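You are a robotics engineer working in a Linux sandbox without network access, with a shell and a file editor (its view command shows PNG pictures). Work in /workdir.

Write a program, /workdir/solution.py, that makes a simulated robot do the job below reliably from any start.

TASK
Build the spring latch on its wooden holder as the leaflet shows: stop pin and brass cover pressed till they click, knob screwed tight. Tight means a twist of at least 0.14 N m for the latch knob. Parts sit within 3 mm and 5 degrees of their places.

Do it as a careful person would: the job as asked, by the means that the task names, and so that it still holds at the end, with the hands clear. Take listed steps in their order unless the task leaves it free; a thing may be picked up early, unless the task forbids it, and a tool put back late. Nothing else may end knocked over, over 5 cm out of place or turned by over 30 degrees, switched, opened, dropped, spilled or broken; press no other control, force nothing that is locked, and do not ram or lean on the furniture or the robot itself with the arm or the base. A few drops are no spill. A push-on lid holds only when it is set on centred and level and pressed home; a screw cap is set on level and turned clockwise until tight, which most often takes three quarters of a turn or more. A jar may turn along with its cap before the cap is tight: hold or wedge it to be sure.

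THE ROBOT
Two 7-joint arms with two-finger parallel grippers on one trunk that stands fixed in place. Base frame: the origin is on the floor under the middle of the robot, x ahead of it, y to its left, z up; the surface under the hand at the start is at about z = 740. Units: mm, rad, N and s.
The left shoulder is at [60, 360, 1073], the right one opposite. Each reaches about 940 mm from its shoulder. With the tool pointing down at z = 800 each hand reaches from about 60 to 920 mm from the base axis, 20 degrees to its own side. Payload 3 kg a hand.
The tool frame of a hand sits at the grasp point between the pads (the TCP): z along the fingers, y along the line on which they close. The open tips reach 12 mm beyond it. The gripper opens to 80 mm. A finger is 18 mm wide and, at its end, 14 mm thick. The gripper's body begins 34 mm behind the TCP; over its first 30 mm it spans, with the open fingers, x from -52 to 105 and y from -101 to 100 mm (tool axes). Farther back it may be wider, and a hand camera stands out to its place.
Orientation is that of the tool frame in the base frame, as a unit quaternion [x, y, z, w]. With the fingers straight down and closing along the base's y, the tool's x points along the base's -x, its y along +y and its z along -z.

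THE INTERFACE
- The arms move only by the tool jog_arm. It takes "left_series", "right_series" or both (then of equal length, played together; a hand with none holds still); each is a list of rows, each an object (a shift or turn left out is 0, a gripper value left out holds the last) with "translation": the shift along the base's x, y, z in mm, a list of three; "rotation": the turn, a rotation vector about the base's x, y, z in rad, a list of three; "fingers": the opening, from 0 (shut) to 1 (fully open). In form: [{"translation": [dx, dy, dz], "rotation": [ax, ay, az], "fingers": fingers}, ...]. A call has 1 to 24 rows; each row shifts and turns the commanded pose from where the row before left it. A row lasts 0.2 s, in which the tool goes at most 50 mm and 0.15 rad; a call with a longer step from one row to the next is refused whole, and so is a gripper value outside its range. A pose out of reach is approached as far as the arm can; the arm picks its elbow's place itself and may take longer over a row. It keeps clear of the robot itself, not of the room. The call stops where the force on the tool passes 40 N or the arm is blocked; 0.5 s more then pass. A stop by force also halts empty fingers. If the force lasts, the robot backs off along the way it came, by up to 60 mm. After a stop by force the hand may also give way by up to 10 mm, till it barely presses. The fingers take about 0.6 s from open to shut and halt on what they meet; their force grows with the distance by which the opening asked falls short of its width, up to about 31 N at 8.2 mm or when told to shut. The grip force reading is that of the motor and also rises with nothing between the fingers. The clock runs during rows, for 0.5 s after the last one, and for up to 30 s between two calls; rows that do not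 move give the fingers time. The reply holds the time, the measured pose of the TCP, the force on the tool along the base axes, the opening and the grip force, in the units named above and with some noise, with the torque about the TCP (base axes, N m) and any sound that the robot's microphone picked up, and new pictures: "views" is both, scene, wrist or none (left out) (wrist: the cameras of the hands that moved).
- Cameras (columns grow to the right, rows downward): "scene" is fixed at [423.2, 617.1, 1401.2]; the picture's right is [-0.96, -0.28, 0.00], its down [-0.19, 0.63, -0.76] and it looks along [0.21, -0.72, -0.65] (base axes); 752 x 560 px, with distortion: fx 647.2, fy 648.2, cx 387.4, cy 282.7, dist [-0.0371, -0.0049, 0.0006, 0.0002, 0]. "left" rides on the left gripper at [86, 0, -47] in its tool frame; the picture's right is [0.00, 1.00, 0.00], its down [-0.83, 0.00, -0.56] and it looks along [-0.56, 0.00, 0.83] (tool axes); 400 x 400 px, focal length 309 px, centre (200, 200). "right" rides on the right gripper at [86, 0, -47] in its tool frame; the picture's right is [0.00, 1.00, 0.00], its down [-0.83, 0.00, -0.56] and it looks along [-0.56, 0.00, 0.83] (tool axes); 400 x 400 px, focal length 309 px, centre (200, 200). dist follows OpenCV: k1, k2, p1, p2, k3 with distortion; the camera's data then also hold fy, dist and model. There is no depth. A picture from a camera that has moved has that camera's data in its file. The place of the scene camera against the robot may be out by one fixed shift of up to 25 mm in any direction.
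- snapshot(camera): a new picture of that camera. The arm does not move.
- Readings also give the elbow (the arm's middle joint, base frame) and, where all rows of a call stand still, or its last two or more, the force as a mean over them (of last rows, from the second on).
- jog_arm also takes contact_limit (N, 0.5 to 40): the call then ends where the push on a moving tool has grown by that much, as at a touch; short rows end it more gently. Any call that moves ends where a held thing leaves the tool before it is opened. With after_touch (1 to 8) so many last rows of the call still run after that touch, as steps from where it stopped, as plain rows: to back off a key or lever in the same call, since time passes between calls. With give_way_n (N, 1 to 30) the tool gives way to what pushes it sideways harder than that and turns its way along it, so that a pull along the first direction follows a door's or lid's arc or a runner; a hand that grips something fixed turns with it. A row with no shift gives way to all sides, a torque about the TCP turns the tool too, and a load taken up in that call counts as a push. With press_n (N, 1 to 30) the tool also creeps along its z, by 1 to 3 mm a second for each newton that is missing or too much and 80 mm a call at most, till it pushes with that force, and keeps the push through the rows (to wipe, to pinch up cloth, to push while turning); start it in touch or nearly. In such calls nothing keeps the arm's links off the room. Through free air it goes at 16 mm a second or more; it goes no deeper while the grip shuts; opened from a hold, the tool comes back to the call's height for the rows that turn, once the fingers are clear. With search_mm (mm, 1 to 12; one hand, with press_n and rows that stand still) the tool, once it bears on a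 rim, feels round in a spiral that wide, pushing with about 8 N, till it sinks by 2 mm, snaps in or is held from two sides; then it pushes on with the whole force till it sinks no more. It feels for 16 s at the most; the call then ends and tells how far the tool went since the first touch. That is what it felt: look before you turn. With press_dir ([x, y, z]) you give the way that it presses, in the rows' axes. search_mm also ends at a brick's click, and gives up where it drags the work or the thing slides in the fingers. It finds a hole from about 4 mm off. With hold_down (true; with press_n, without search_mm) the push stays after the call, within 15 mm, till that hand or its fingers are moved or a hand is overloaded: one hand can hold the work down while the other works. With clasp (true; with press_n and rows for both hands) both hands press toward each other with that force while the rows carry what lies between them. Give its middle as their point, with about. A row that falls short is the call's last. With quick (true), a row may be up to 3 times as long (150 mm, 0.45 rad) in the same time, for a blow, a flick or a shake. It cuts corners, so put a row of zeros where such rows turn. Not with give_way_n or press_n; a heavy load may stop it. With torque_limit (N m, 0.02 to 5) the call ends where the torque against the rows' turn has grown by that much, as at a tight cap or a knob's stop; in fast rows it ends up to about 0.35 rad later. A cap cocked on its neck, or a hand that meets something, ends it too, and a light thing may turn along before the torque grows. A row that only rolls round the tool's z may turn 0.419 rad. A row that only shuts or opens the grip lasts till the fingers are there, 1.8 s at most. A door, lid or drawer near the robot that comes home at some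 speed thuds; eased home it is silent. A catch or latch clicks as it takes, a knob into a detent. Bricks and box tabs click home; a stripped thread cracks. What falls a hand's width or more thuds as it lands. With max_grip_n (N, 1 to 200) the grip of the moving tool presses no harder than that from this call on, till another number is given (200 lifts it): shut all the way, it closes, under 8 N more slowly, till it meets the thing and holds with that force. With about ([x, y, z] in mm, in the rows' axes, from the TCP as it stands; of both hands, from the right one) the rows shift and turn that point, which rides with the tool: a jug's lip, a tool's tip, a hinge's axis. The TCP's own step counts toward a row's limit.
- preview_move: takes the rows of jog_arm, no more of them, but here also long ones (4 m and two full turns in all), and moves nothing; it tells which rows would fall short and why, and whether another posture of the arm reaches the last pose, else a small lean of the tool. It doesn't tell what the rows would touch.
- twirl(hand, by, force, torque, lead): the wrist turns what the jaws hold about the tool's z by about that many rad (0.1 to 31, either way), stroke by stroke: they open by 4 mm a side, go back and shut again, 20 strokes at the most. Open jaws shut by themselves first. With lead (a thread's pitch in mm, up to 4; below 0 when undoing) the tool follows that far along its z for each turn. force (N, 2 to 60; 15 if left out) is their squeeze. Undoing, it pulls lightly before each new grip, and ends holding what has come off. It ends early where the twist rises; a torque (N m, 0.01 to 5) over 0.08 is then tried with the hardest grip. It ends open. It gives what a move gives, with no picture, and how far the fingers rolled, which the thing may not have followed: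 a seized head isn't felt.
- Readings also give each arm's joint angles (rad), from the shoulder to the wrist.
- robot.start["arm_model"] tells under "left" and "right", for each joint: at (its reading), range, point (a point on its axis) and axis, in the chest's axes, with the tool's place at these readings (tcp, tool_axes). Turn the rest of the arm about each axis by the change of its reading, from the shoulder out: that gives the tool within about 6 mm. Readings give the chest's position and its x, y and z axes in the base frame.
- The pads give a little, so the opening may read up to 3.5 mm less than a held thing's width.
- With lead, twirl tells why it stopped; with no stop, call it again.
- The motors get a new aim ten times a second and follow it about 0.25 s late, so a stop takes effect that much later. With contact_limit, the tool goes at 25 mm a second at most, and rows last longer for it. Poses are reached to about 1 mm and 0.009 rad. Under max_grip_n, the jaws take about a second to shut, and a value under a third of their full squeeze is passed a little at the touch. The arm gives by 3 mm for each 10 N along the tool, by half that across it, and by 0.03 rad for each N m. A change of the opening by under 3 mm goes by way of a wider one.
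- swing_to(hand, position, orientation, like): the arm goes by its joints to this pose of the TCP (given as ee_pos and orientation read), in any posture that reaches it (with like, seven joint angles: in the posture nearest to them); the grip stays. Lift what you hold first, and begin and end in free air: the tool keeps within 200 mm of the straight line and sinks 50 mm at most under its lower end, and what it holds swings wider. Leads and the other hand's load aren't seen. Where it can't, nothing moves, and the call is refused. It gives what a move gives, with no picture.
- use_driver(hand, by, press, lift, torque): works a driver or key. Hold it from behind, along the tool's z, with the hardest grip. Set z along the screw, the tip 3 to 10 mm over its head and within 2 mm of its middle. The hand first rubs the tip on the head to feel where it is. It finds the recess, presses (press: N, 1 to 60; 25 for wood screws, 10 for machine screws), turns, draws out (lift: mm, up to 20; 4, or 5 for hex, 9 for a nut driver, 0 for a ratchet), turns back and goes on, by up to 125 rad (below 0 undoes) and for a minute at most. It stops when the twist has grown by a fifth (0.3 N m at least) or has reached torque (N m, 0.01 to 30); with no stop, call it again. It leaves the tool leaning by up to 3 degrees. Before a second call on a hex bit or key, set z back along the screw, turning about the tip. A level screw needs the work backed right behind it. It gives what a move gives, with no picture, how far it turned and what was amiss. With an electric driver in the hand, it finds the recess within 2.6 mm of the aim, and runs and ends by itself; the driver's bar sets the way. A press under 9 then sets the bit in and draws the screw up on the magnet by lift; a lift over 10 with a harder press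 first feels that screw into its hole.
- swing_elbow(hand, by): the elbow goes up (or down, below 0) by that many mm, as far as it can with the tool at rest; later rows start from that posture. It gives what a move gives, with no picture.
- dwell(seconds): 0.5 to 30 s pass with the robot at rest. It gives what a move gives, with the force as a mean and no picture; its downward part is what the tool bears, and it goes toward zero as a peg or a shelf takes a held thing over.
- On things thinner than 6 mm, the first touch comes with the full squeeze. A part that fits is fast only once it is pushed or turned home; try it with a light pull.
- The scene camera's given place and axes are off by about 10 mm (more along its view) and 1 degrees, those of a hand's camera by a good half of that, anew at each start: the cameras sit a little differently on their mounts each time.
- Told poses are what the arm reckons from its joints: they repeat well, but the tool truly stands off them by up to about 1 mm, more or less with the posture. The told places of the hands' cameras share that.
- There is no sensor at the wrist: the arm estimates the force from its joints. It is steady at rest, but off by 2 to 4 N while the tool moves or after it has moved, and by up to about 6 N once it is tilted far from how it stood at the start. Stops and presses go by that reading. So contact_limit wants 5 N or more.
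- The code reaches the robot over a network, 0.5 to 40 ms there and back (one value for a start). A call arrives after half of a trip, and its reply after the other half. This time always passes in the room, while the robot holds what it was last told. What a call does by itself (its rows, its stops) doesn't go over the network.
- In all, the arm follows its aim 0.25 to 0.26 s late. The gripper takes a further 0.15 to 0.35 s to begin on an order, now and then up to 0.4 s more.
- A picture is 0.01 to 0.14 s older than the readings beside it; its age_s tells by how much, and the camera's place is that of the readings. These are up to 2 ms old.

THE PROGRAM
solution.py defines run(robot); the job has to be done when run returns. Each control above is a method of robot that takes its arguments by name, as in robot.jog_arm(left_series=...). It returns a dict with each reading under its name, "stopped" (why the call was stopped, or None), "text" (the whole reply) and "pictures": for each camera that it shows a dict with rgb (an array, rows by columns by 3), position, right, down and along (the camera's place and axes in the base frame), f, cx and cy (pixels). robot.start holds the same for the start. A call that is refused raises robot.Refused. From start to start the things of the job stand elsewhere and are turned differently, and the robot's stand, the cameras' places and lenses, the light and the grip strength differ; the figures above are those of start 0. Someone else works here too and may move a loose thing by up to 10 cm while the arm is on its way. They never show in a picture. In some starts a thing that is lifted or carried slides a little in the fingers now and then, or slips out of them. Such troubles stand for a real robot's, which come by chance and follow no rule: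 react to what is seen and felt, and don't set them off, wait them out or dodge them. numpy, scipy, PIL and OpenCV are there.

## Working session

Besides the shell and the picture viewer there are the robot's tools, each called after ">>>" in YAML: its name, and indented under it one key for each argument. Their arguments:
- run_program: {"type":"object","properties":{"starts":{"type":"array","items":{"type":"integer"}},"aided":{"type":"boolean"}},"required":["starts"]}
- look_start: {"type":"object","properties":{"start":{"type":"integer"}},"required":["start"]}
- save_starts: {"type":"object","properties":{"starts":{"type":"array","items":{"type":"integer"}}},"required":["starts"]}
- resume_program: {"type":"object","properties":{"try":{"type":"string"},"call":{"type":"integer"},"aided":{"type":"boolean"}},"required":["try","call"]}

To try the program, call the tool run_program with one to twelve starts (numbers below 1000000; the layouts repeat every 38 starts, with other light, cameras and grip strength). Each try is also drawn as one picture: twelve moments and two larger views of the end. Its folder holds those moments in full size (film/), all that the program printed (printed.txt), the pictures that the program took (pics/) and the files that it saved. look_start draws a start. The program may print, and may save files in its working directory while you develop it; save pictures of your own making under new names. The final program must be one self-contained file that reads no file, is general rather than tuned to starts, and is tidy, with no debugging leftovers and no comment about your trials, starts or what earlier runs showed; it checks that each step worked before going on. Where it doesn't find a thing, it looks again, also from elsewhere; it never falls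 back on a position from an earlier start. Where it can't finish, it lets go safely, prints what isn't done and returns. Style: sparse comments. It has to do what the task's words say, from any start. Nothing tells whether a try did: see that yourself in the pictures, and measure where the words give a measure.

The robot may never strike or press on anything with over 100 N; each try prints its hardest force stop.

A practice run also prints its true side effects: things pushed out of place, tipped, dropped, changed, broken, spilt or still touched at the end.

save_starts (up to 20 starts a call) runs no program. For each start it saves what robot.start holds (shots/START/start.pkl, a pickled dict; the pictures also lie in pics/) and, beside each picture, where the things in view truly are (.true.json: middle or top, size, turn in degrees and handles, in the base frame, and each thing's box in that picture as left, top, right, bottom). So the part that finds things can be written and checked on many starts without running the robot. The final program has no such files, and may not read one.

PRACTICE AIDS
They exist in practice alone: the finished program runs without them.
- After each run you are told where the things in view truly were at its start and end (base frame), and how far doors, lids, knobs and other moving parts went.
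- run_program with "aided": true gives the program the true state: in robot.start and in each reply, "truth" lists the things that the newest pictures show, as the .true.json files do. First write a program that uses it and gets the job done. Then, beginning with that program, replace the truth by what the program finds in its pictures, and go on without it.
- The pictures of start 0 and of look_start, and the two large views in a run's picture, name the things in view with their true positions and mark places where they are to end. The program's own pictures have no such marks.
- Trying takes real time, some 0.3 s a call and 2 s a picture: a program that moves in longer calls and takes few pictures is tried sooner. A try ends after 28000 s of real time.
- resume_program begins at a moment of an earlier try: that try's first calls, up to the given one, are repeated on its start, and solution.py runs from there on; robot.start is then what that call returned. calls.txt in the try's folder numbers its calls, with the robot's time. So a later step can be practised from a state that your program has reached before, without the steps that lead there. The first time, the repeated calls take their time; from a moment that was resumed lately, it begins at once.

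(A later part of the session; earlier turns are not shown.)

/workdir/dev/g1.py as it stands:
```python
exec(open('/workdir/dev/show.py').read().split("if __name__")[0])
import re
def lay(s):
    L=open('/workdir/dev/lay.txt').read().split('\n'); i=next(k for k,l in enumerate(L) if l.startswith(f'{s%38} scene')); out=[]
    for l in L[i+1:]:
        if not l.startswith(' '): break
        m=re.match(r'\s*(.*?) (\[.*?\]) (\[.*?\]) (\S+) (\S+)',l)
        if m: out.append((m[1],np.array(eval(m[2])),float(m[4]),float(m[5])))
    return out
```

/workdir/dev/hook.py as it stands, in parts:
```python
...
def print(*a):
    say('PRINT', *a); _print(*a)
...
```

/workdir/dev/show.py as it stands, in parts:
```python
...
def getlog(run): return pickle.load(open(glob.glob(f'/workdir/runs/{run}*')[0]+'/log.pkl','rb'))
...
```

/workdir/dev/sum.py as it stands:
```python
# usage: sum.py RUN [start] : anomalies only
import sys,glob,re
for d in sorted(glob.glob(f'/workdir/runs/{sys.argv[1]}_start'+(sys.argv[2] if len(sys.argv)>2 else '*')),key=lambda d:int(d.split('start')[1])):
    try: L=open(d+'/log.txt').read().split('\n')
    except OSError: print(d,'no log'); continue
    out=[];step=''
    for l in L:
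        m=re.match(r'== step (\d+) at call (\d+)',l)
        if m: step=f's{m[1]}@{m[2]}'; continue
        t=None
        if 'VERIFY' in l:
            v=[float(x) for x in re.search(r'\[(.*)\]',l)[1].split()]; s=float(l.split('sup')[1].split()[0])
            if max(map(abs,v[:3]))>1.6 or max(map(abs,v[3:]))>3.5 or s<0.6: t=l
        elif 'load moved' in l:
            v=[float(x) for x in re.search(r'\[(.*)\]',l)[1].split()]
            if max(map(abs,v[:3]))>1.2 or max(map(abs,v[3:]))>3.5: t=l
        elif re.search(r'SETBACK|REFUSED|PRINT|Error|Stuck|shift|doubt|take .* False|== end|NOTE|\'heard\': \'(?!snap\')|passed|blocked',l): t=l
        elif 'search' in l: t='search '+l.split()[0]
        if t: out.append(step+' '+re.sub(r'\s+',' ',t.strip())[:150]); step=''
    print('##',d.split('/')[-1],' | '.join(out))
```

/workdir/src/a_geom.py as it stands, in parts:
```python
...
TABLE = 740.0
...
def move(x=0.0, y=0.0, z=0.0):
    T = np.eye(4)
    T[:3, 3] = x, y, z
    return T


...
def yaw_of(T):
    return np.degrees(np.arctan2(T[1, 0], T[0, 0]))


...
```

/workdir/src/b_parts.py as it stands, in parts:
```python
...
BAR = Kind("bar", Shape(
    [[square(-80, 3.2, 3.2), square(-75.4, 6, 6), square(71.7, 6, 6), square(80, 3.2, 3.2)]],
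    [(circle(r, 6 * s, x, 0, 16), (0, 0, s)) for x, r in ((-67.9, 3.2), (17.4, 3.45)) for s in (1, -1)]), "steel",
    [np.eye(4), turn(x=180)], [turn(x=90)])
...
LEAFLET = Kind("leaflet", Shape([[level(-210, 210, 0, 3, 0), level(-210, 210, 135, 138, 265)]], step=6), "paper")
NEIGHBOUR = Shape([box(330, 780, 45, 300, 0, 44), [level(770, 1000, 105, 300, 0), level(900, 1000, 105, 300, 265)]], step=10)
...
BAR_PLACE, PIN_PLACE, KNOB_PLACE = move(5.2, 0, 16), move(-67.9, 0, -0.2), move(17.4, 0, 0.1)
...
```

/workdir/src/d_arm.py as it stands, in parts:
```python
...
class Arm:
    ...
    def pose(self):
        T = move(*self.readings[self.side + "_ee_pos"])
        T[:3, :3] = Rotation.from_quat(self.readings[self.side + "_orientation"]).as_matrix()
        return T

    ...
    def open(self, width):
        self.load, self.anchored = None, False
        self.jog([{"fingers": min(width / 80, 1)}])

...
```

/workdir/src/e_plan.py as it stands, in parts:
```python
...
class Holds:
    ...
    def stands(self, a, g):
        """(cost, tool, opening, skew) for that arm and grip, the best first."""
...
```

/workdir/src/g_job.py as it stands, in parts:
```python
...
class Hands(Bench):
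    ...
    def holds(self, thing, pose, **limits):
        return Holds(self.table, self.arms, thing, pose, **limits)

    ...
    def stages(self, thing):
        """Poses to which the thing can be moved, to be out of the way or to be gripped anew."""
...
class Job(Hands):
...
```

>>> run_program:
  starts: [1,2,3,4,5,6]

```text
start 1: the program ran to its end; ended at 280 s after 175 calls; force stops 0; side effects: none; picture: runs/035_start1/film.png
truly, at the start (base frame, mm): latch plate middle [784.0, 175.0, 749.0], turned -27.0 degrees; nylon guide middle [671.0, -25.0, 753.0], turned 85.0 degrees; nylon guide middle [561.0, -55.0, 753.0], turned -88.0 degrees; coil spring middle [655.0, 92.0, 751.0], turned 180.0 degrees; latch bar middle [635.0, 207.0, 746.0], turned -96.0 degrees; brass cover middle [735.0, -96.0, 754.0], turned -151.0 degrees; latch knob middle [823.0, -90.0, 760.0], turned -79.0 degrees; stop pin middle [540.0, -187.0, 750.0], turned 12.0 degrees; knob board middle [620.0, -165.0, 749.0], turned -90.0 degrees; nylon wheel middle [598.0, 400.0, 749.0], turned -90.0 degrees; rubber buffer middle [690.0, 399.0, 769.0], turned -90.0 degrees; rubber buffer middle [690.0, 451.0, 769.0], turned -90.0 degrees; axle washer middle [740.0, 399.0, 770.0], turned -90.0 degrees; nylon wheel middle [590.0, 495.0, 749.0], turned -90.0 degrees; axle washer middle [740.0, 451.0, 770.0], turned -90.0 degrees; brass bush middle [790.0, 399.0, 773.0], turned -90.0 degrees
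truly, at the end (base frame, mm): latch plate middle [755.0, 31.0, 769.0], turned -90.0 degrees; nylon guide middle [755.0, -11.0, 776.0], turned 90.0 degrees; nylon guide middle [754.0, 73.0, 776.0], turned -90.0 degrees; coil spring middle [755.0, 40.0, 776.0], turned 90.0 degrees; latch bar middle [635.0, 207.0, 746.0], turned -96.0 degrees; brass cover middle [604.0, -5.0, 754.0], turned 0.0 degrees; latch knob middle [823.0, -90.0, 760.0], turned -79.0 degrees; stop pin middle [540.0, -187.0, 750.0], turned 12.0 degrees; nylon wheel middle [598.0, 400.0, 749.0], turned -90.0 degrees; nylon wheel middle [590.0, 495.0, 749.0], turned -90.0 degrees; rubber buffer middle [690.0, 399.0, 769.0], turned -90.0 degrees; rubber buffer middle [690.0, 451.0, 769.0], turned -90.0 degrees; knob board middle [620.0, -165.0, 749.0], turned -90.0 degrees; axle washer middle [740.0, 399.0, 770.0], turned -90.0 degrees; axle washer middle [740.0, 451.0, 770.0], turned -90.0 degrees; axle board middle [765.0, 425.0, 756.0], turned -90.0 degrees
Stopped: the bar couldn't be taken. Not done: bar, stop pin, cover, knob.

start 2: the program ran to its end; ended at 724 s after 410 calls; force stops 0; side effects: none; picture: runs/035_start2/film.png
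truly, at the start (base frame, mm): latch plate middle [662.0, 231.0, 749.0], turned -63.0 degrees; nylon guide middle [542.0, 81.0, 753.0], turned -19.0 degrees; nylon guide middle [553.0, 149.0, 753.0], turned 76.0 degrees; coil spring middle [502.0, 244.0, 751.0], turned -20.0 degrees; latch bar middle [614.0, -54.0, 746.0], turned 163.0 degrees; brass cover middle [755.0, -56.0, 754.0], turned 93.0 degrees; latch knob middle [751.0, 112.0, 760.0], turned -63.0 degrees; stop pin middle [460.0, -22.0, 750.0], turned -117.0 degrees; nylon wheel middle [498.0, 400.0, 749.0], turned -90.0 degrees; rubber buffer middle [590.0, 399.0, 769.0], turned -90.0 degrees; rubber buffer middle [590.0, 451.0, 769.0], turned -90.0 degrees; axle washer middle [640.0, 399.0, 770.0], turned -90.0 degrees; nylon wheel middle [490.0, 495.0, 749.0], turned -90.0 degrees; axle washer middle [640.0, 451.0, 770.0], turned -90.0 degrees; knob board middle [520.0, -165.0, 749.0], turned -90.0 degrees; brass bush middle [690.0, 399.0, 773.0], turned -90.0 degrees
truly, at the end (base frame, mm): latch plate middle [655.0, 30.0, 769.0], turned -91.0 degrees; coil spring middle [655.0, 41.0, 776.0], turned -91.0 degrees; latch bar middle [655.0, 26.0, 775.0], turned -92.0 degrees; brass cover middle [655.0, 30.0, 777.0], turned -91.0 degrees; latch knob middle [654.0, 9.0, 796.0], turned 159.0 degrees; stop pin middle [657.0, 94.0, 785.0], turned -148.0 degrees; nylon wheel middle [498.0, 400.0, 749.0], turned -90.0 degrees; rubber buffer middle [590.0, 399.0, 769.0], turned -90.0 degrees; nylon wheel middle [490.0, 495.0, 749.0], turned -90.0 degrees; rubber buffer middle [590.0, 451.0, 769.0], turned -90.0 degrees; axle washer middle [640.0, 399.0, 770.0], turned -90.0 degrees; axle washer middle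 [640.0, 451.0, 770.0], turned -90.0 degrees; knob board middle [520.0, -165.0, 749.0], turned -90.0 degrees; brass bush middle [690.0, 399.0, 773.0], turned -90.0 degrees; axle board middle [665.0, 425.0, 756.0], turned -90.0 degrees; brass bush middle [690.0, 451.0, 773.0], turned -90.0 degrees

start 3: the program ran to its end; ended at 925 s after 538 calls; force stops 0; side effects: none; picture: runs/035_start3/film.png
truly, at the start (base frame, mm): latch plate middle [706.0, 158.0, 749.0], turned -106.0 degrees; nylon guide middle [574.0, 128.0, 753.0], turned 89.0 degrees; nylon guide middle [535.0, 61.0, 753.0], turned 79.0 degrees; coil spring middle [766.0, 277.0, 751.0], turned 160.0 degrees; latch bar middle [472.0, 172.0, 746.0], turned -90.0 degrees; brass cover middle [489.0, 15.0, 754.0], turned -4.0 degrees; latch knob middle [715.0, -82.0, 760.0], turned -170.0 degrees; stop pin middle [507.0, 142.0, 750.0], turned 46.0 degrees; rubber buffer middle [590.0, 349.0, 769.0], turned -90.0 degrees; nylon wheel middle [498.0, 350.0, 749.0], turned -90.0 degrees; rubber buffer middle [590.0, 401.0, 769.0], turned -90.0 degrees; axle washer middle [640.0, 349.0, 770.0], turned -90.0 degrees; axle washer middle [640.0, 401.0, 770.0], turned -90.0 degrees; knob board middle [520.0, -215.0, 749.0], turned -90.0 degrees; brass bush middle [690.0, 349.0, 773.0], turned -90.0 degrees; nylon wheel middle [490.0, 445.0, 749.0], turned -90.0 degrees
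truly, at the end (base frame, mm): latch plate middle [655.0, -20.0, 769.0], turned -91.0 degrees; nylon guide middle [656.0, 22.0, 776.0], turned 89.0 degrees; coil spring middle [656.0, -10.0, 776.0], turned 89.0 degrees; latch bar middle [655.0, -26.0, 775.0], turned -91.0 degrees; brass cover middle [655.0, -20.0, 777.0], turned -91.0 degrees; latch knob middle [654.0, -43.0, 796.0], turned 97.0 degrees; stop pin middle [656.0, 42.0, 785.0], turned 1.0 degrees; nylon wheel middle [498.0, 350.0, 749.0], turned -90.0 degrees; nylon wheel middle [490.0, 445.0, 749.0], turned -90.0 degrees; rubber buffer middle [590.0, 349.0, 769.0], turned -90.0 degrees; rubber buffer middle [590.0, 401.0, 769.0], turned -90.0 degrees; knob board middle [520.0, -215.0, 749.0], turned -90.0 degrees; axle board middle [665.0, 375.0, 756.0], turned -90.0 degrees

start 4: the program ran to its end; ended at 242 s after 146 calls; force stops 0; side effects: none; picture: runs/035_start4/film.png
truly, at the start (base frame, mm): latch plate middle [791.0, 327.0, 749.0], turned -76.0 degrees; nylon guide middle [647.0, 351.0, 753.0], turned 170.0 degrees; nylon guide middle [670.0, 210.0, 753.0], turned 82.0 degrees; coil spring middle [857.0, -1.0, 751.0], turned -91.0 degrees; latch bar middle [810.0, 225.0, 746.0], turned -3.0 degrees; brass cover middle [724.0, -92.0, 754.0], turned -120.0 degrees; latch knob middle [533.0, 23.0, 760.0], turned -116.0 degrees; stop pin middle [589.0, 42.0, 750.0], turned -42.0 degrees; knob board middle [620.0, -115.0, 749.0], turned -90.0 degrees; nylon wheel middle [598.0, 450.0, 749.0], turned -90.0 degrees; rubber buffer middle [690.0, 449.0, 769.0], turned -90.0 degrees; rubber buffer middle [690.0, 501.0, 769.0], turned -90.0 degrees; axle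 washer middle [740.0, 449.0, 770.0], turned -90.0 degrees; nylon wheel middle [590.0, 545.0, 749.0], turned -90.0 degrees; axle washer middle [740.0, 501.0, 770.0], turned -90.0 degrees; brass bush middle [790.0, 449.0, 773.0], turned -90.0 degrees
truly, at the end (base frame, mm): latch plate middle [754.0, 79.0, 769.0], turned -90.0 degrees; nylon guide middle [755.0, 122.0, 776.0], turned 90.0 degrees; nylon guide middle [755.0, 37.0, 776.0], turned 91.0 degrees; coil spring middle [857.0, -1.0, 751.0], turned -91.0 degrees; latch bar middle [810.0, 225.0, 746.0], turned -3.0 degrees; brass cover middle [600.0, 135.0, 754.0], turned 1.0 degrees; stop pin middle [589.0, 42.0, 750.0], turned -42.0 degrees; nylon wheel middle [598.0, 450.0, 749.0], turned -90.0 degrees; nylon wheel middle [590.0, 545.0, 749.0], turned -90.0 degrees; rubber buffer middle [690.0, 449.0, 769.0], turned -90.0 degrees; rubber buffer middle [690.0, 501.0, 769.0], turned -90.0 degrees; axle washer middle [740.0, 449.0, 770.0], turned -90.0 degrees; knob board middle [620.0, -115.0, 749.0], turned -90.0 degrees; axle washer middle [740.0, 501.0, 770.0], turned -90.0 degrees; axle board middle [765.0, 475.0, 756.0], turned -90.0 degrees; brass bush middle [790.0, 449.0, 773.0], turned -90.0 degrees
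Stopped: the spring couldn't be taken. Not done: spring, bar, stop pin, cover, knob.

start 5: the program ran to its end; ended at 451 s after 286 calls; force stops 2, the hardest at 46 N; side effects: none; picture: runs/035_start5/film.png
truly, at the start (base frame, mm): latch plate middle [722.0, 49.0, 749.0], turned -94.0 degrees; nylon guide middle [420.0, 22.0, 753.0], turned -137.0 degrees; nylon guide middle [424.0, -110.0, 753.0], turned 6.0 degrees; coil spring middle [451.0, 77.0, 751.0], turned 3.0 degrees; latch bar middle [670.0, -246.0, 746.0], turned -119.0 degrees; brass cover middle [541.0, -76.0, 754.0], turned -98.0 degrees; latch knob middle [582.0, -318.0, 760.0], turned 118.0 degrees; stop pin middle [665.0, -385.0, 750.0], turned -151.0 degrees; knob board middle [520.0, -315.0, 749.0], turned -90.0 degrees; rubber buffer middle [590.0, 249.0, 769.0], turned -90.0 degrees; nylon wheel middle [498.0, 250.0, 749.0], turned -90.0 degrees; axle washer middle [640.0, 249.0, 770.0], turned -90.0 degrees; rubber buffer middle [590.0, 301.0, 769.0], turned -90.0 degrees; brass bush middle [690.0, 249.0, 773.0], turned -90.0 degrees; axle washer middle [640.0, 301.0, 770.0], turned -90.0 degrees; axle board middle [665.0, 275.0, 756.0], turned -90.0 degrees
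truly, at the end (base frame, mm): latch plate middle [655.0, -120.0, 769.0], turned -91.0 degrees; nylon guide middle [655.0, -162.0, 776.0], turned 90.0 degrees; coil spring middle [654.0, -110.0, 776.0], turned -89.0 degrees; latch bar middle [654.0, -95.0, 774.0], turned -89.0 degrees; brass cover middle [541.0, -76.0, 754.0], turned -98.0 degrees; latch knob middle [582.0, -318.0, 760.0], turned 118.0 degrees; stop pin middle [559.0, 46.0, 747.0], turned -138.0 degrees; nylon wheel middle [490.0, 345.0, 749.0], turned -90.0 degrees; knob board middle [520.0, -315.0, 749.0], turned -90.0 degrees; nylon wheel middle [498.0, 250.0, 749.0], turned -90.0 degrees; rubber buffer middle [590.0, 301.0, 769.0], turned -90.0 degrees; rubber buffer middle [590.0, 249.0, 769.0], turned -90.0 degrees; axle washer middle [640.0, 301.0, 770.0], turned -90.0 degrees; axle washer middle [640.0, 249.0, 770.0], turned -90.0 degrees; brass bush middle [690.0, 301.0, 773.0], turned -90.0 degrees; axle board middle [665.0, 275.0, 756.0], turned -90.0 degrees
Stopped: the stop pin couldn't be taken. Not done: stop pin, cover, knob.

start 6: the program ran to its end; ended at 670 s after 383 calls; force stops 0; side effects: none; picture: runs/035_start6/film.png
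truly, at the start (base frame, mm): latch plate middle [664.0, 232.0, 749.0], turned 161.0 degrees; nylon guide middle [628.0, 50.0, 753.0], turned 105.0 degrees; nylon guide middle [414.0, 191.0, 753.0], turned -150.0 degrees; coil spring middle [553.0, 175.0, 751.0], turned 84.0 degrees; latch bar middle [663.0, 129.0, 746.0], turned 167.0 degrees; brass cover middle [695.0, -178.0, 754.0], turned -164.0 degrees; latch knob middle [616.0, -261.0, 760.0], turned 130.0 degrees; stop pin middle [411.0, 77.0, 750.0], turned -93.0 degrees; rubber buffer middle [540.0, 349.0, 769.0], turned -90.0 degrees; axle washer middle [590.0, 349.0, 770.0], turned -90.0 degrees; rubber buffer middle [540.0, 401.0, 769.0], turned -90.0 degrees; nylon wheel middle [448.0, 350.0, 749.0], turned -90.0 degrees; axle washer middle [590.0, 401.0, 770.0], turned -90.0 degrees; brass bush middle [640.0, 349.0, 773.0], turned -90.0 degrees; brass bush middle [640.0, 401.0, 773.0], turned -90.0 degrees; axle board middle [615.0, 375.0, 756.0], turned -90.0 degrees
truly, at the end (base frame, mm): latch plate middle [605.0, -20.0, 769.0], turned -91.0 degrees; nylon guide middle [604.0, -62.0, 776.0], turned 89.0 degrees; nylon guide middle [605.0, 22.0, 776.0], turned 89.0 degrees; coil spring middle [605.0, -11.0, 776.0], turned 89.0 degrees; latch bar middle [604.0, -25.0, 775.0], turned -91.0 degrees; brass cover middle [605.0, -20.0, 777.0], turned -91.0 degrees; latch knob middle [604.0, -42.0, 796.0], turned 2.0 degrees; stop pin middle [605.0, 43.0, 785.0], turned -125.0 degrees; nylon wheel middle [448.0, 350.0, 749.0], turned -90.0 degrees; rubber buffer middle [540.0, 349.0, 769.0], turned -90.0 degrees; rubber buffer middle [540.0, 401.0, 769.0], turned -90.0 degrees; nylon wheel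 middle [440.0, 445.0, 749.0], turned -90.0 degrees; axle washer middle [590.0, 349.0, 770.0], turned -90.0 degrees; axle washer middle [590.0, 401.0, 770.0], turned -90.0 degrees; knob board middle [470.0, -215.0, 749.0], turned -90.0 degrees; brass bush middle [640.0, 349.0, 773.0], turned -90.0 degrees
```

```bash
cd /workdir && python dev/sum.py 035 | cut -c1-1500
```

```text
## 035_start1 s5@129 shift cover True [603.6 -4.8 754. ] |  shift bar False [635.2 209.1 745.9] |  shift bar False [635.2 209.1 745.9] |  SETBACK #157 the bar couldn't be taken | s5@159 shift bar False [635.2 209.1 745.9] |  shift bar False [635.2 209.1 745.9] |  SETBACK #159 the bar couldn't be taken | s5@161 shift bar False [635.2 209.1 745.9] |  shift bar False [635.2 209.1 745.9] |  SETBACK #161 the bar couldn't be taken | s5@163 shift bar False [635.2 209.1 745.9] |  shift bar False [635.2 209.1 745.9] |  SETBACK #163 the bar couldn't be taken | s5@165 shift bar False [635.2 209.1 745.9] |  shift bar False [635.2 209.1 745.9] |  SETBACK #165 the bar couldn't be taken | s5@167 shift bar False [635.2 209.1 745.9] |  shift bar False [635.2 209.1 745.9] |  SETBACK #167 the bar couldn't be taken | s5@169 shift bar False [635.2 209.1 745.9] |  shift bar False [635.2 209.1 745.9] |  SETBACK #169 the bar couldn't be taken |  PRINT Stopped: the bar couldn't be taken. Not done: bar, stop pin, cover, knob. |  == end call 175 clock 279.9 cpu 49
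## 035_start2 s2@45 search #74 |  VERIFY v25 guide [-1.1 -0.3 1.7 -0.2 -0.3 0.1] sup 0.91 488 | s4@104 SETBACK #120 the spring slipped out of the fingers | s4@122 SETBACK #168 the spring didn't go in | s7@281 shift cover False [756. -57.2 753.8] |  SETBACK #306 the cover slipped out of the fingers | s8@344 == end call 410 clock 724.1 cpu 65
## 035_start3 s1@18 take plate False moved [ 0. -3.4 -0. 3.3] rates [-0.04] |  shift plate False [760.5 94.4 749.6] |  SETBACK #43 the plate wasn't gripped well | s1@45 shift plate False [762.3 95. 749.5] |  SETBACK #66 the plate wasn't gripped well | s1@68 shift plate False [764.1 96.9 749.4] |  SETBACK #87 the plate wasn't gripped well | s1@89 shift plate False [765.7 98. 749.5] |  SETBACK #110 the plate wasn't gripped well | s2@141 v47 load moved [-1.5 -0.4 0.8 0.1 -0. 0.2] rate 0.43 | s3@168 search #188 | s4@191 v59 load moved [-1.4 0.2 2.3 0. 7.4 -1. ] rate 0.72 | s7@296 SETBACK #346 the cover didn't click | s7@354 search #378 |  #396 jog_a l {} [-0.7 -2.3 79.2] F [-2.8 -1.8 -1.5] w 37.6 {'heard': 'pop'} |  SETBACK #409 the cover didn't click |  v94 load moved [-0.4 0.1 -0.5 -0.2 4.5 0.1] rate 0.47 | s7@417 search #443 | s8@446 == end call 538 clock 925.4 cpu 57
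## 035_start4 s2@46 search #70 | s3@73 search #97 | s4@100 shift spring False [848.2 5.6 758.4] |  shift spring False [848.2 5.6 758.4] |  shift spring False [848.2 5.6 758.4] |  shift spring False [848.2 5.6 758.4] |  shift cover True [599.6 134.6 754. ] |  shift spring False [848.2 5.6 758.4] |  shift spring False [848.2 5.6 758.4] |  SETBACK #128 the spring couldn't be taken | s4@130 shift spring False [848.2 5.6 758.4] |  shift spring False [848.2 5.6 758.4] |  SETBACK #130 the spring couldn't be taken | s4@132 shift spring False [848.2 5.6 758.4] |  shift spring False [848.2 5.6 758.4] |  SETBACK #132 the spring couldn't be taken | s4@134 shift spring False [848.2 5.6 758.4] |  shift spring False [848.2 5.6 758.4] |  SETBACK #134 the spring couldn't be taken | s4@136 shift spring False [848.2 5.6 758.4] |  shift spring False [848.2 5.6 758.4] |  SETBACK #136 the spring couldn't be taken | s4@138 shift spring False [848.2 5.6 758.4] |  shift spring False [848.2 5.6 758.4] |  SETBACK #138 the spring couldn't be taken | s4@140 shift spring False [848.2 5.6 758.4] |  shift spring False [848.2 5.6 758.4] |  SETBACK #140 the spring couldn't be taken |  PRINT Stopped: the spring couldn't be taken. Not done: spring, bar, stop pin, cover, knob. |  == end call 146 clock 241.9 cpu 46
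## 035_start5 s3@69 search #90 | s6@157 shift stop pin True [567.5 38.2 750. ] |  #251 jog_a l {} [-56.1 0.4 54.7] F [-2.7 -1.9 -1.1] w 13.0 the force on the tool passed |  #255 jog_a l {} [-55.7 1.2 54.9] F [-5.1 -2.4 -0.5] w 13.0 the force on the tool passed |  SETBACK #255 the left arm was stopped on its way |  v64 load moved [ -4.3 -0.1 1.7 -0. -16.2 -0. ] rate 0.74 | s6@264 SETBACK #271 the stop pin couldn't be taken | s6@273 SETBACK #273 the stop pin couldn't be taken | s6@275 SETBACK #275 the stop pin couldn't be taken | s6@277 SETBACK #277 the stop pin couldn't be taken | s6@279 SETBACK #279 the stop pin couldn't be taken | s6@281 SETBACK #281 the stop pin couldn't be taken |  PRINT Stopped: the stop pin couldn't be taken. Not done: stop pin, cover, knob. |  == end call 286 clock 451.0 cpu 78
## 035_start6 s1@19 take plate False moved [ 3.5 0.1 0. -1.9] rates [0.22] | s3@85 SETBACK #92 the fingers met something over the guide | s3@94 search #119 | s5@150 SETBACK #218 the bar doesn't slide in | s8@330 == end call 383 clock 670.4 cpu 42
```

```bash
cd /workdir && cat > dev/st.py <<'E'
exec(open('/workdir/dev/g1.py').read())
class Rb: start={'chest position':[0,0,1073],'arm_model':{'left':{'point':[[60,360,0]]},'right':{'point':[[60,-360,0]]}}}
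def job(run,n):
    R=getlog(run)['states'][n]; J=Job(Rb)
    for t,(_,p,s,pl) in zip(J.table.things,R['things']): t.pose,t.sure,t.placed=p,s,pl
    J.tape,J.leaflet=R['tape'],R['leaflet']; J.table.walls=[(LEAFLET.shape,J.leaflet),(NEIGHBOUR,move(y=J.tape,z=TABLE))]; J.table.bounds=R['bounds']
    return J
E
cat > dev/x.py <<'E'
exec(open('/workdir/dev/st.py').read())
J=job('035_start1',15); _,plate,cover,bar,knob,g1,g2,pin,spring=J.kit
for t in J.table.things: print(t.kind.name,t.centre,round(yaw_of(t.pose)),t.sure,t.placed)
print(J.table.bounds)
way=[move(*plate.pose[:3,0]*d) for d in (40,80,130)]
goal=J.holds(bar,plate.pose@BAR_PLACE,way=way); here=J.holds(bar,bar.pose)
for a in (0,1):
    print(a,'goal',[(g,BAR.grips[g][1][0,3].round()) for g in range(len(BAR.grips)) if goal.stands(a,g)][:12])
    print(a,'here',sum(bool(here.stands(a,g)) for g in range(len(BAR.grips))))
print([p[:2,3] for p in J.stages(bar)][:10])
E
python dev/x.py | sed 's/np.float64//g'; sed -n '/== step 5/,$p' runs/035_start1/log.txt | grep -v "^      #" | head -16 | cut -c1-220
```

```text
wooden holder [754.97  30.06 753.58] -90 True True
knob board [ 619.9  -164.58  748.97] -90 True False
plate [754.73  29.93 767.55] -90 True True
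cover [603.63  -4.78 754.  ] 0 True False
bar [635.22 209.06 745.91] 84 True False
knob [822.73 -89.91 760.  ] 0 True False
guide [754.8   71.35 774.24] -90 True True
guide [755.02 -12.77 774.04] 90 True True
stop pin [ 540.53 -186.63  750.  ] 0 True False
spring [754.73  39.41 773.87] -90 True True
(array([ 533.63, -214.78]), array([848., 299.]))
0 goal []
0 here 0
1 goal [(0, (60.0)), (2, (64.0)), (3, (60.0)), (5, (64.0)), (6, (62.0)), (7, (57.0)), (8, (66.0)), (9, (62.0)), (10, (57.0)), (11, (66.0)), (18, (63.0)), (19, (59.0))]
1 here 0
[array([623.63, 215.22]), array([623.63, 215.22]), array([623.63, 215.22]), array([623.63, 215.22]), array([623.63, 215.22]), array([623.63, 215.22]), array([623.63, 215.22]), array([623.63, 215.22]), array([623.63, 215.22]), array([623.63, 215.22])]
== step 5 at call 129 clock 210.2
  plan bar [634.9 205.9 746. ] tilt 0 None
  stock bar:[635 209 746]
  inspect bar True [635.2 209.1 745.9] tilt 90 v39
  plan bar [635.2 209.1 745.9] tilt 90 None
  stock cover:[735 -97 754]
  inspect cover True [735.4 -96.9 754. ] tilt 0 v41
  plan bar [635.2 209.1 745.9] tilt 90 None
  plan cover [735.4 -96.9 754. ] tilt 0 (1.7, 'right', 'lean', array([0., 0.]), array([0., 0.]), 'yaw', 30, 180, 'open', 49.5, 'skew', array([0., 0., 0.]), 'at', array([ 0.,  0., 20.]), 'to', array([603.6,  -4.8, 760. ])
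    take cover True moved [-0.5 -1.  -0.1 -0.8] rates [0.8, 0.85]
  shift cover True [603.6  -4.8 754. ]
  plan bar [635.2 209.1 745.9] tilt 90 None
  shift bar False [635.2 209.1 745.9]
  shift bar False [635.2 209.1 745.9]
  SETBACK #157 the bar couldn't be taken
== step 5 at call 159 clock 260.7
```

```bash
cd /workdir && sed -n '/== step 6/,/== step 6 at call 273/p' runs/035_start5/log.txt | cut -c1-210 | sed 's/array//g'
```

```text
== step 6 at call 157 clock 252.9
  plan stop pin [ 666.  -384.9  750. ] tilt 0 None
  inspect stop pin True [ 665.4 -385.   750. ] tilt 0 v45
  plan stop pin [ 665.4 -385.   750. ] tilt 0 None
  plan stop pin [ 665.4 -385.   750. ] tilt 0 (1.1, 'right', 'lean', ([ 0., -0.]), ([ 0., -0.]), 'yaw', 25, 60, 'open', 25.5, 'skew', ([0., 0., 0.]), 'at', ([ 0.,  0., 13.]), 'to', ([56
      #170 jog_a r {'contac': 7} [264.4  11.1  12.7] F [-1.1  0.7  0.3] w 25.4  
      #171 jog_a r {'max_gr': 60} [264.3  11.1  12.6] F [-1.6  1.   0.4] w 13.3  
    take stop pin True moved [1.3 0.1 0.  0.7] rates [0.97, 0.92]
      #178 jog_a r {'contac': 6} [-157.8  -86.5   12.2] F [-0.2  0.3  3.8] w 13.3  
  shift stop pin True [567.5  38.2 750. ]
  stock stop pin:[568  37 750]
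  inspect stop pin True [567.4  36.5 750. ] tilt 0 v52
  plan stop pin [567.4  36.5 750. ] tilt 0 (1.5, 'left', 'lean', ([-0., -0.]), ([ 0.1, -0.2]), 'yaw', -45, -90, 'open', 25.5, 'skew', ([0., 0., 0.]), 'at', ([ 0.,  0., 13.]), 'to', ([65
      #200 jog_a l {'contac': 7} [-155.7  -86.9   12.1] F [ 0.2 -1.  -0.1] w 26.0  
      #201 jog_a l {'max_gr': 60} [-155.6  -86.9   12. ] F [ 0.1 -0.8 -0.8] w 13.1  
    take stop pin True moved [ 0.5  0.2  0.  -1.1] rates [0.95, 0.97]
    v56 holder moved [ 0.7  0.1 -0.5 -0. ] base [ 1.3  0.  -0.5  0. ] sup 0.94 0.83
    v57 holder moved [-1.3 -0.2  0.6  0. ] base [-1.3 -0.2  0.6  0. ] sup 0.75 0.75
      #214 jog_a r {'contac': 7} [68.5 -0.5 41.7] F [-0.4  2.5  2.4] w 23.8  
      #215 jog_a r {'max_gr': 60} [68.5 -0.5 41.7] F [-0.   1.1  2.5] w 11.9  
    v58 holder moved [ 1.1 -0.2 -0.5 -0. ] base [ 1.3 -0.3 -0.5 -0. ] sup 0.90 0.87
    hover leave [-60.1  -0.3  47. ]
      #227 jog_a l {'contac': 7} [-60.    0.4  51.5] F [ 0.2  1.3 -0.9] w 13.1   the force on the tool changed
      #228 jog_a l {'press_': 11} [-59.8   0.6  51. ] F [-1.4 -1.6 11.5] w 13.1  
      #229 jog_a l {'press_': 17} [-59.8   0.7  51. ] F [-3.7 -4.1 17.5] w 13.1  
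      #230 jog_a l {'press_': 24} [-60.    0.7  50.6] F [-6.3 -5.  24.8] w 13.1  
    v60 load moved [ 0.3  0.1 -0.4 -0.   0.2 -0. ] rate 0.83
    v61 holder moved [ 0.1  0.  -0.4  0.2] base [ 6.6  0.1 -0.4  0.2] sup 0.90 0.56
    hover leave [-53.3  -0.4  46.6]
      #243 jog_a l {'contac': 7} [-55.3   0.5  55. ] F [-15.3   0.    4.9] w 13.0  
      #244 jog_a l {'press_': 11} [-55.6   0.7  51. ] F [-16.4   0.3   5.1] w 13.0  
      #245 jog_a l {'press_': 17} [-55.7   0.9  50.8] F [-19.7  -4.2  16.5] w 13.1  
      #246 jog_a l {'press_': 24} [-55.7   0.9  50.8] F [-23.   -7.3  24.6] w 13.1  
    v62 load moved [ 0.1 -0.   0.2 -0.1  3.4  0. ] rate 0.84
    v62 holder moved [ 0.3 -0.   0.3 -0.1] base [ 5.  -0.5  0.3  0.1] sup 0.90 0.53
      #251 jog_a l {} [-56.1   0.4  54.7] F [-2.7 -1.9 -1.1] w 13.0   the force on the tool passed 
    v63 holder moved [-0.2 -0.1 -0.2  0.1] base [-1.   0.7 -0.2 -0.1] sup 0.87 0.62
      #255 jog_a l {} [-55.7   1.2  54.9] F [-5.1 -2.4 -0.5] w 13.0   the force on the tool passed 
  SETBACK #255 the left arm was stopped on its way
    v64 load moved [ -4.3  -0.1   1.7  -0.  -16.2  -0. ] rate 0.74
      #262 jog_a l {'contac': 6} [-157.8  -90.    15.7] F [ 0.2 -0.2 -0.7] w 13.0   the force on the tool changed
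== step 6 at call 264 clock 391.2
  stock stop pin:[560  46 747]
  inspect stop pin True [559.5  45.9 746.9] tilt 90 v67
  plan stop pin [559.5  45.9 746.9] tilt 90 None
  SETBACK #271 the stop pin couldn't be taken
== step 6 at call 273 clock 409.7
== step 6 at call 275 clock 417.0
  plan stop pin [559.5  45.9 746.9] tilt 90 None
  SETBACK #275 the stop pin couldn't be taken
== step 6 at call 277 clock 424.3
  plan stop pin [559.5  45.9 746.9] tilt 90 None
  SETBACK #277 the stop pin couldn't be taken
== step 6 at call 279 clock 431.9
  plan stop pin [559.5  45.9 746.9] tilt 90 None
  SETBACK #279 the stop pin couldn't be taken
== step 6 at call 281 clock 439.2
  plan stop pin [559.5  45.9 746.9] tilt 90 None
  SETBACK #281 the stop pin couldn't be taken
PRINT Stopped: the stop pin couldn't be taken. Not done: stop pin, cover, knob.
== end call 286 clock 451.0 cpu 78
```

```bash
cd /workdir && python dev/show.py 035_start5 "[56,57,58,60,61,63,64,65]" 4 1.2; cp dev/v.png dev/v1.png; python dev/show.py 035_start1 "[38,39]" 2 2 plain; cp dev/v.png dev/v2.png
```

```text
(no output)
```

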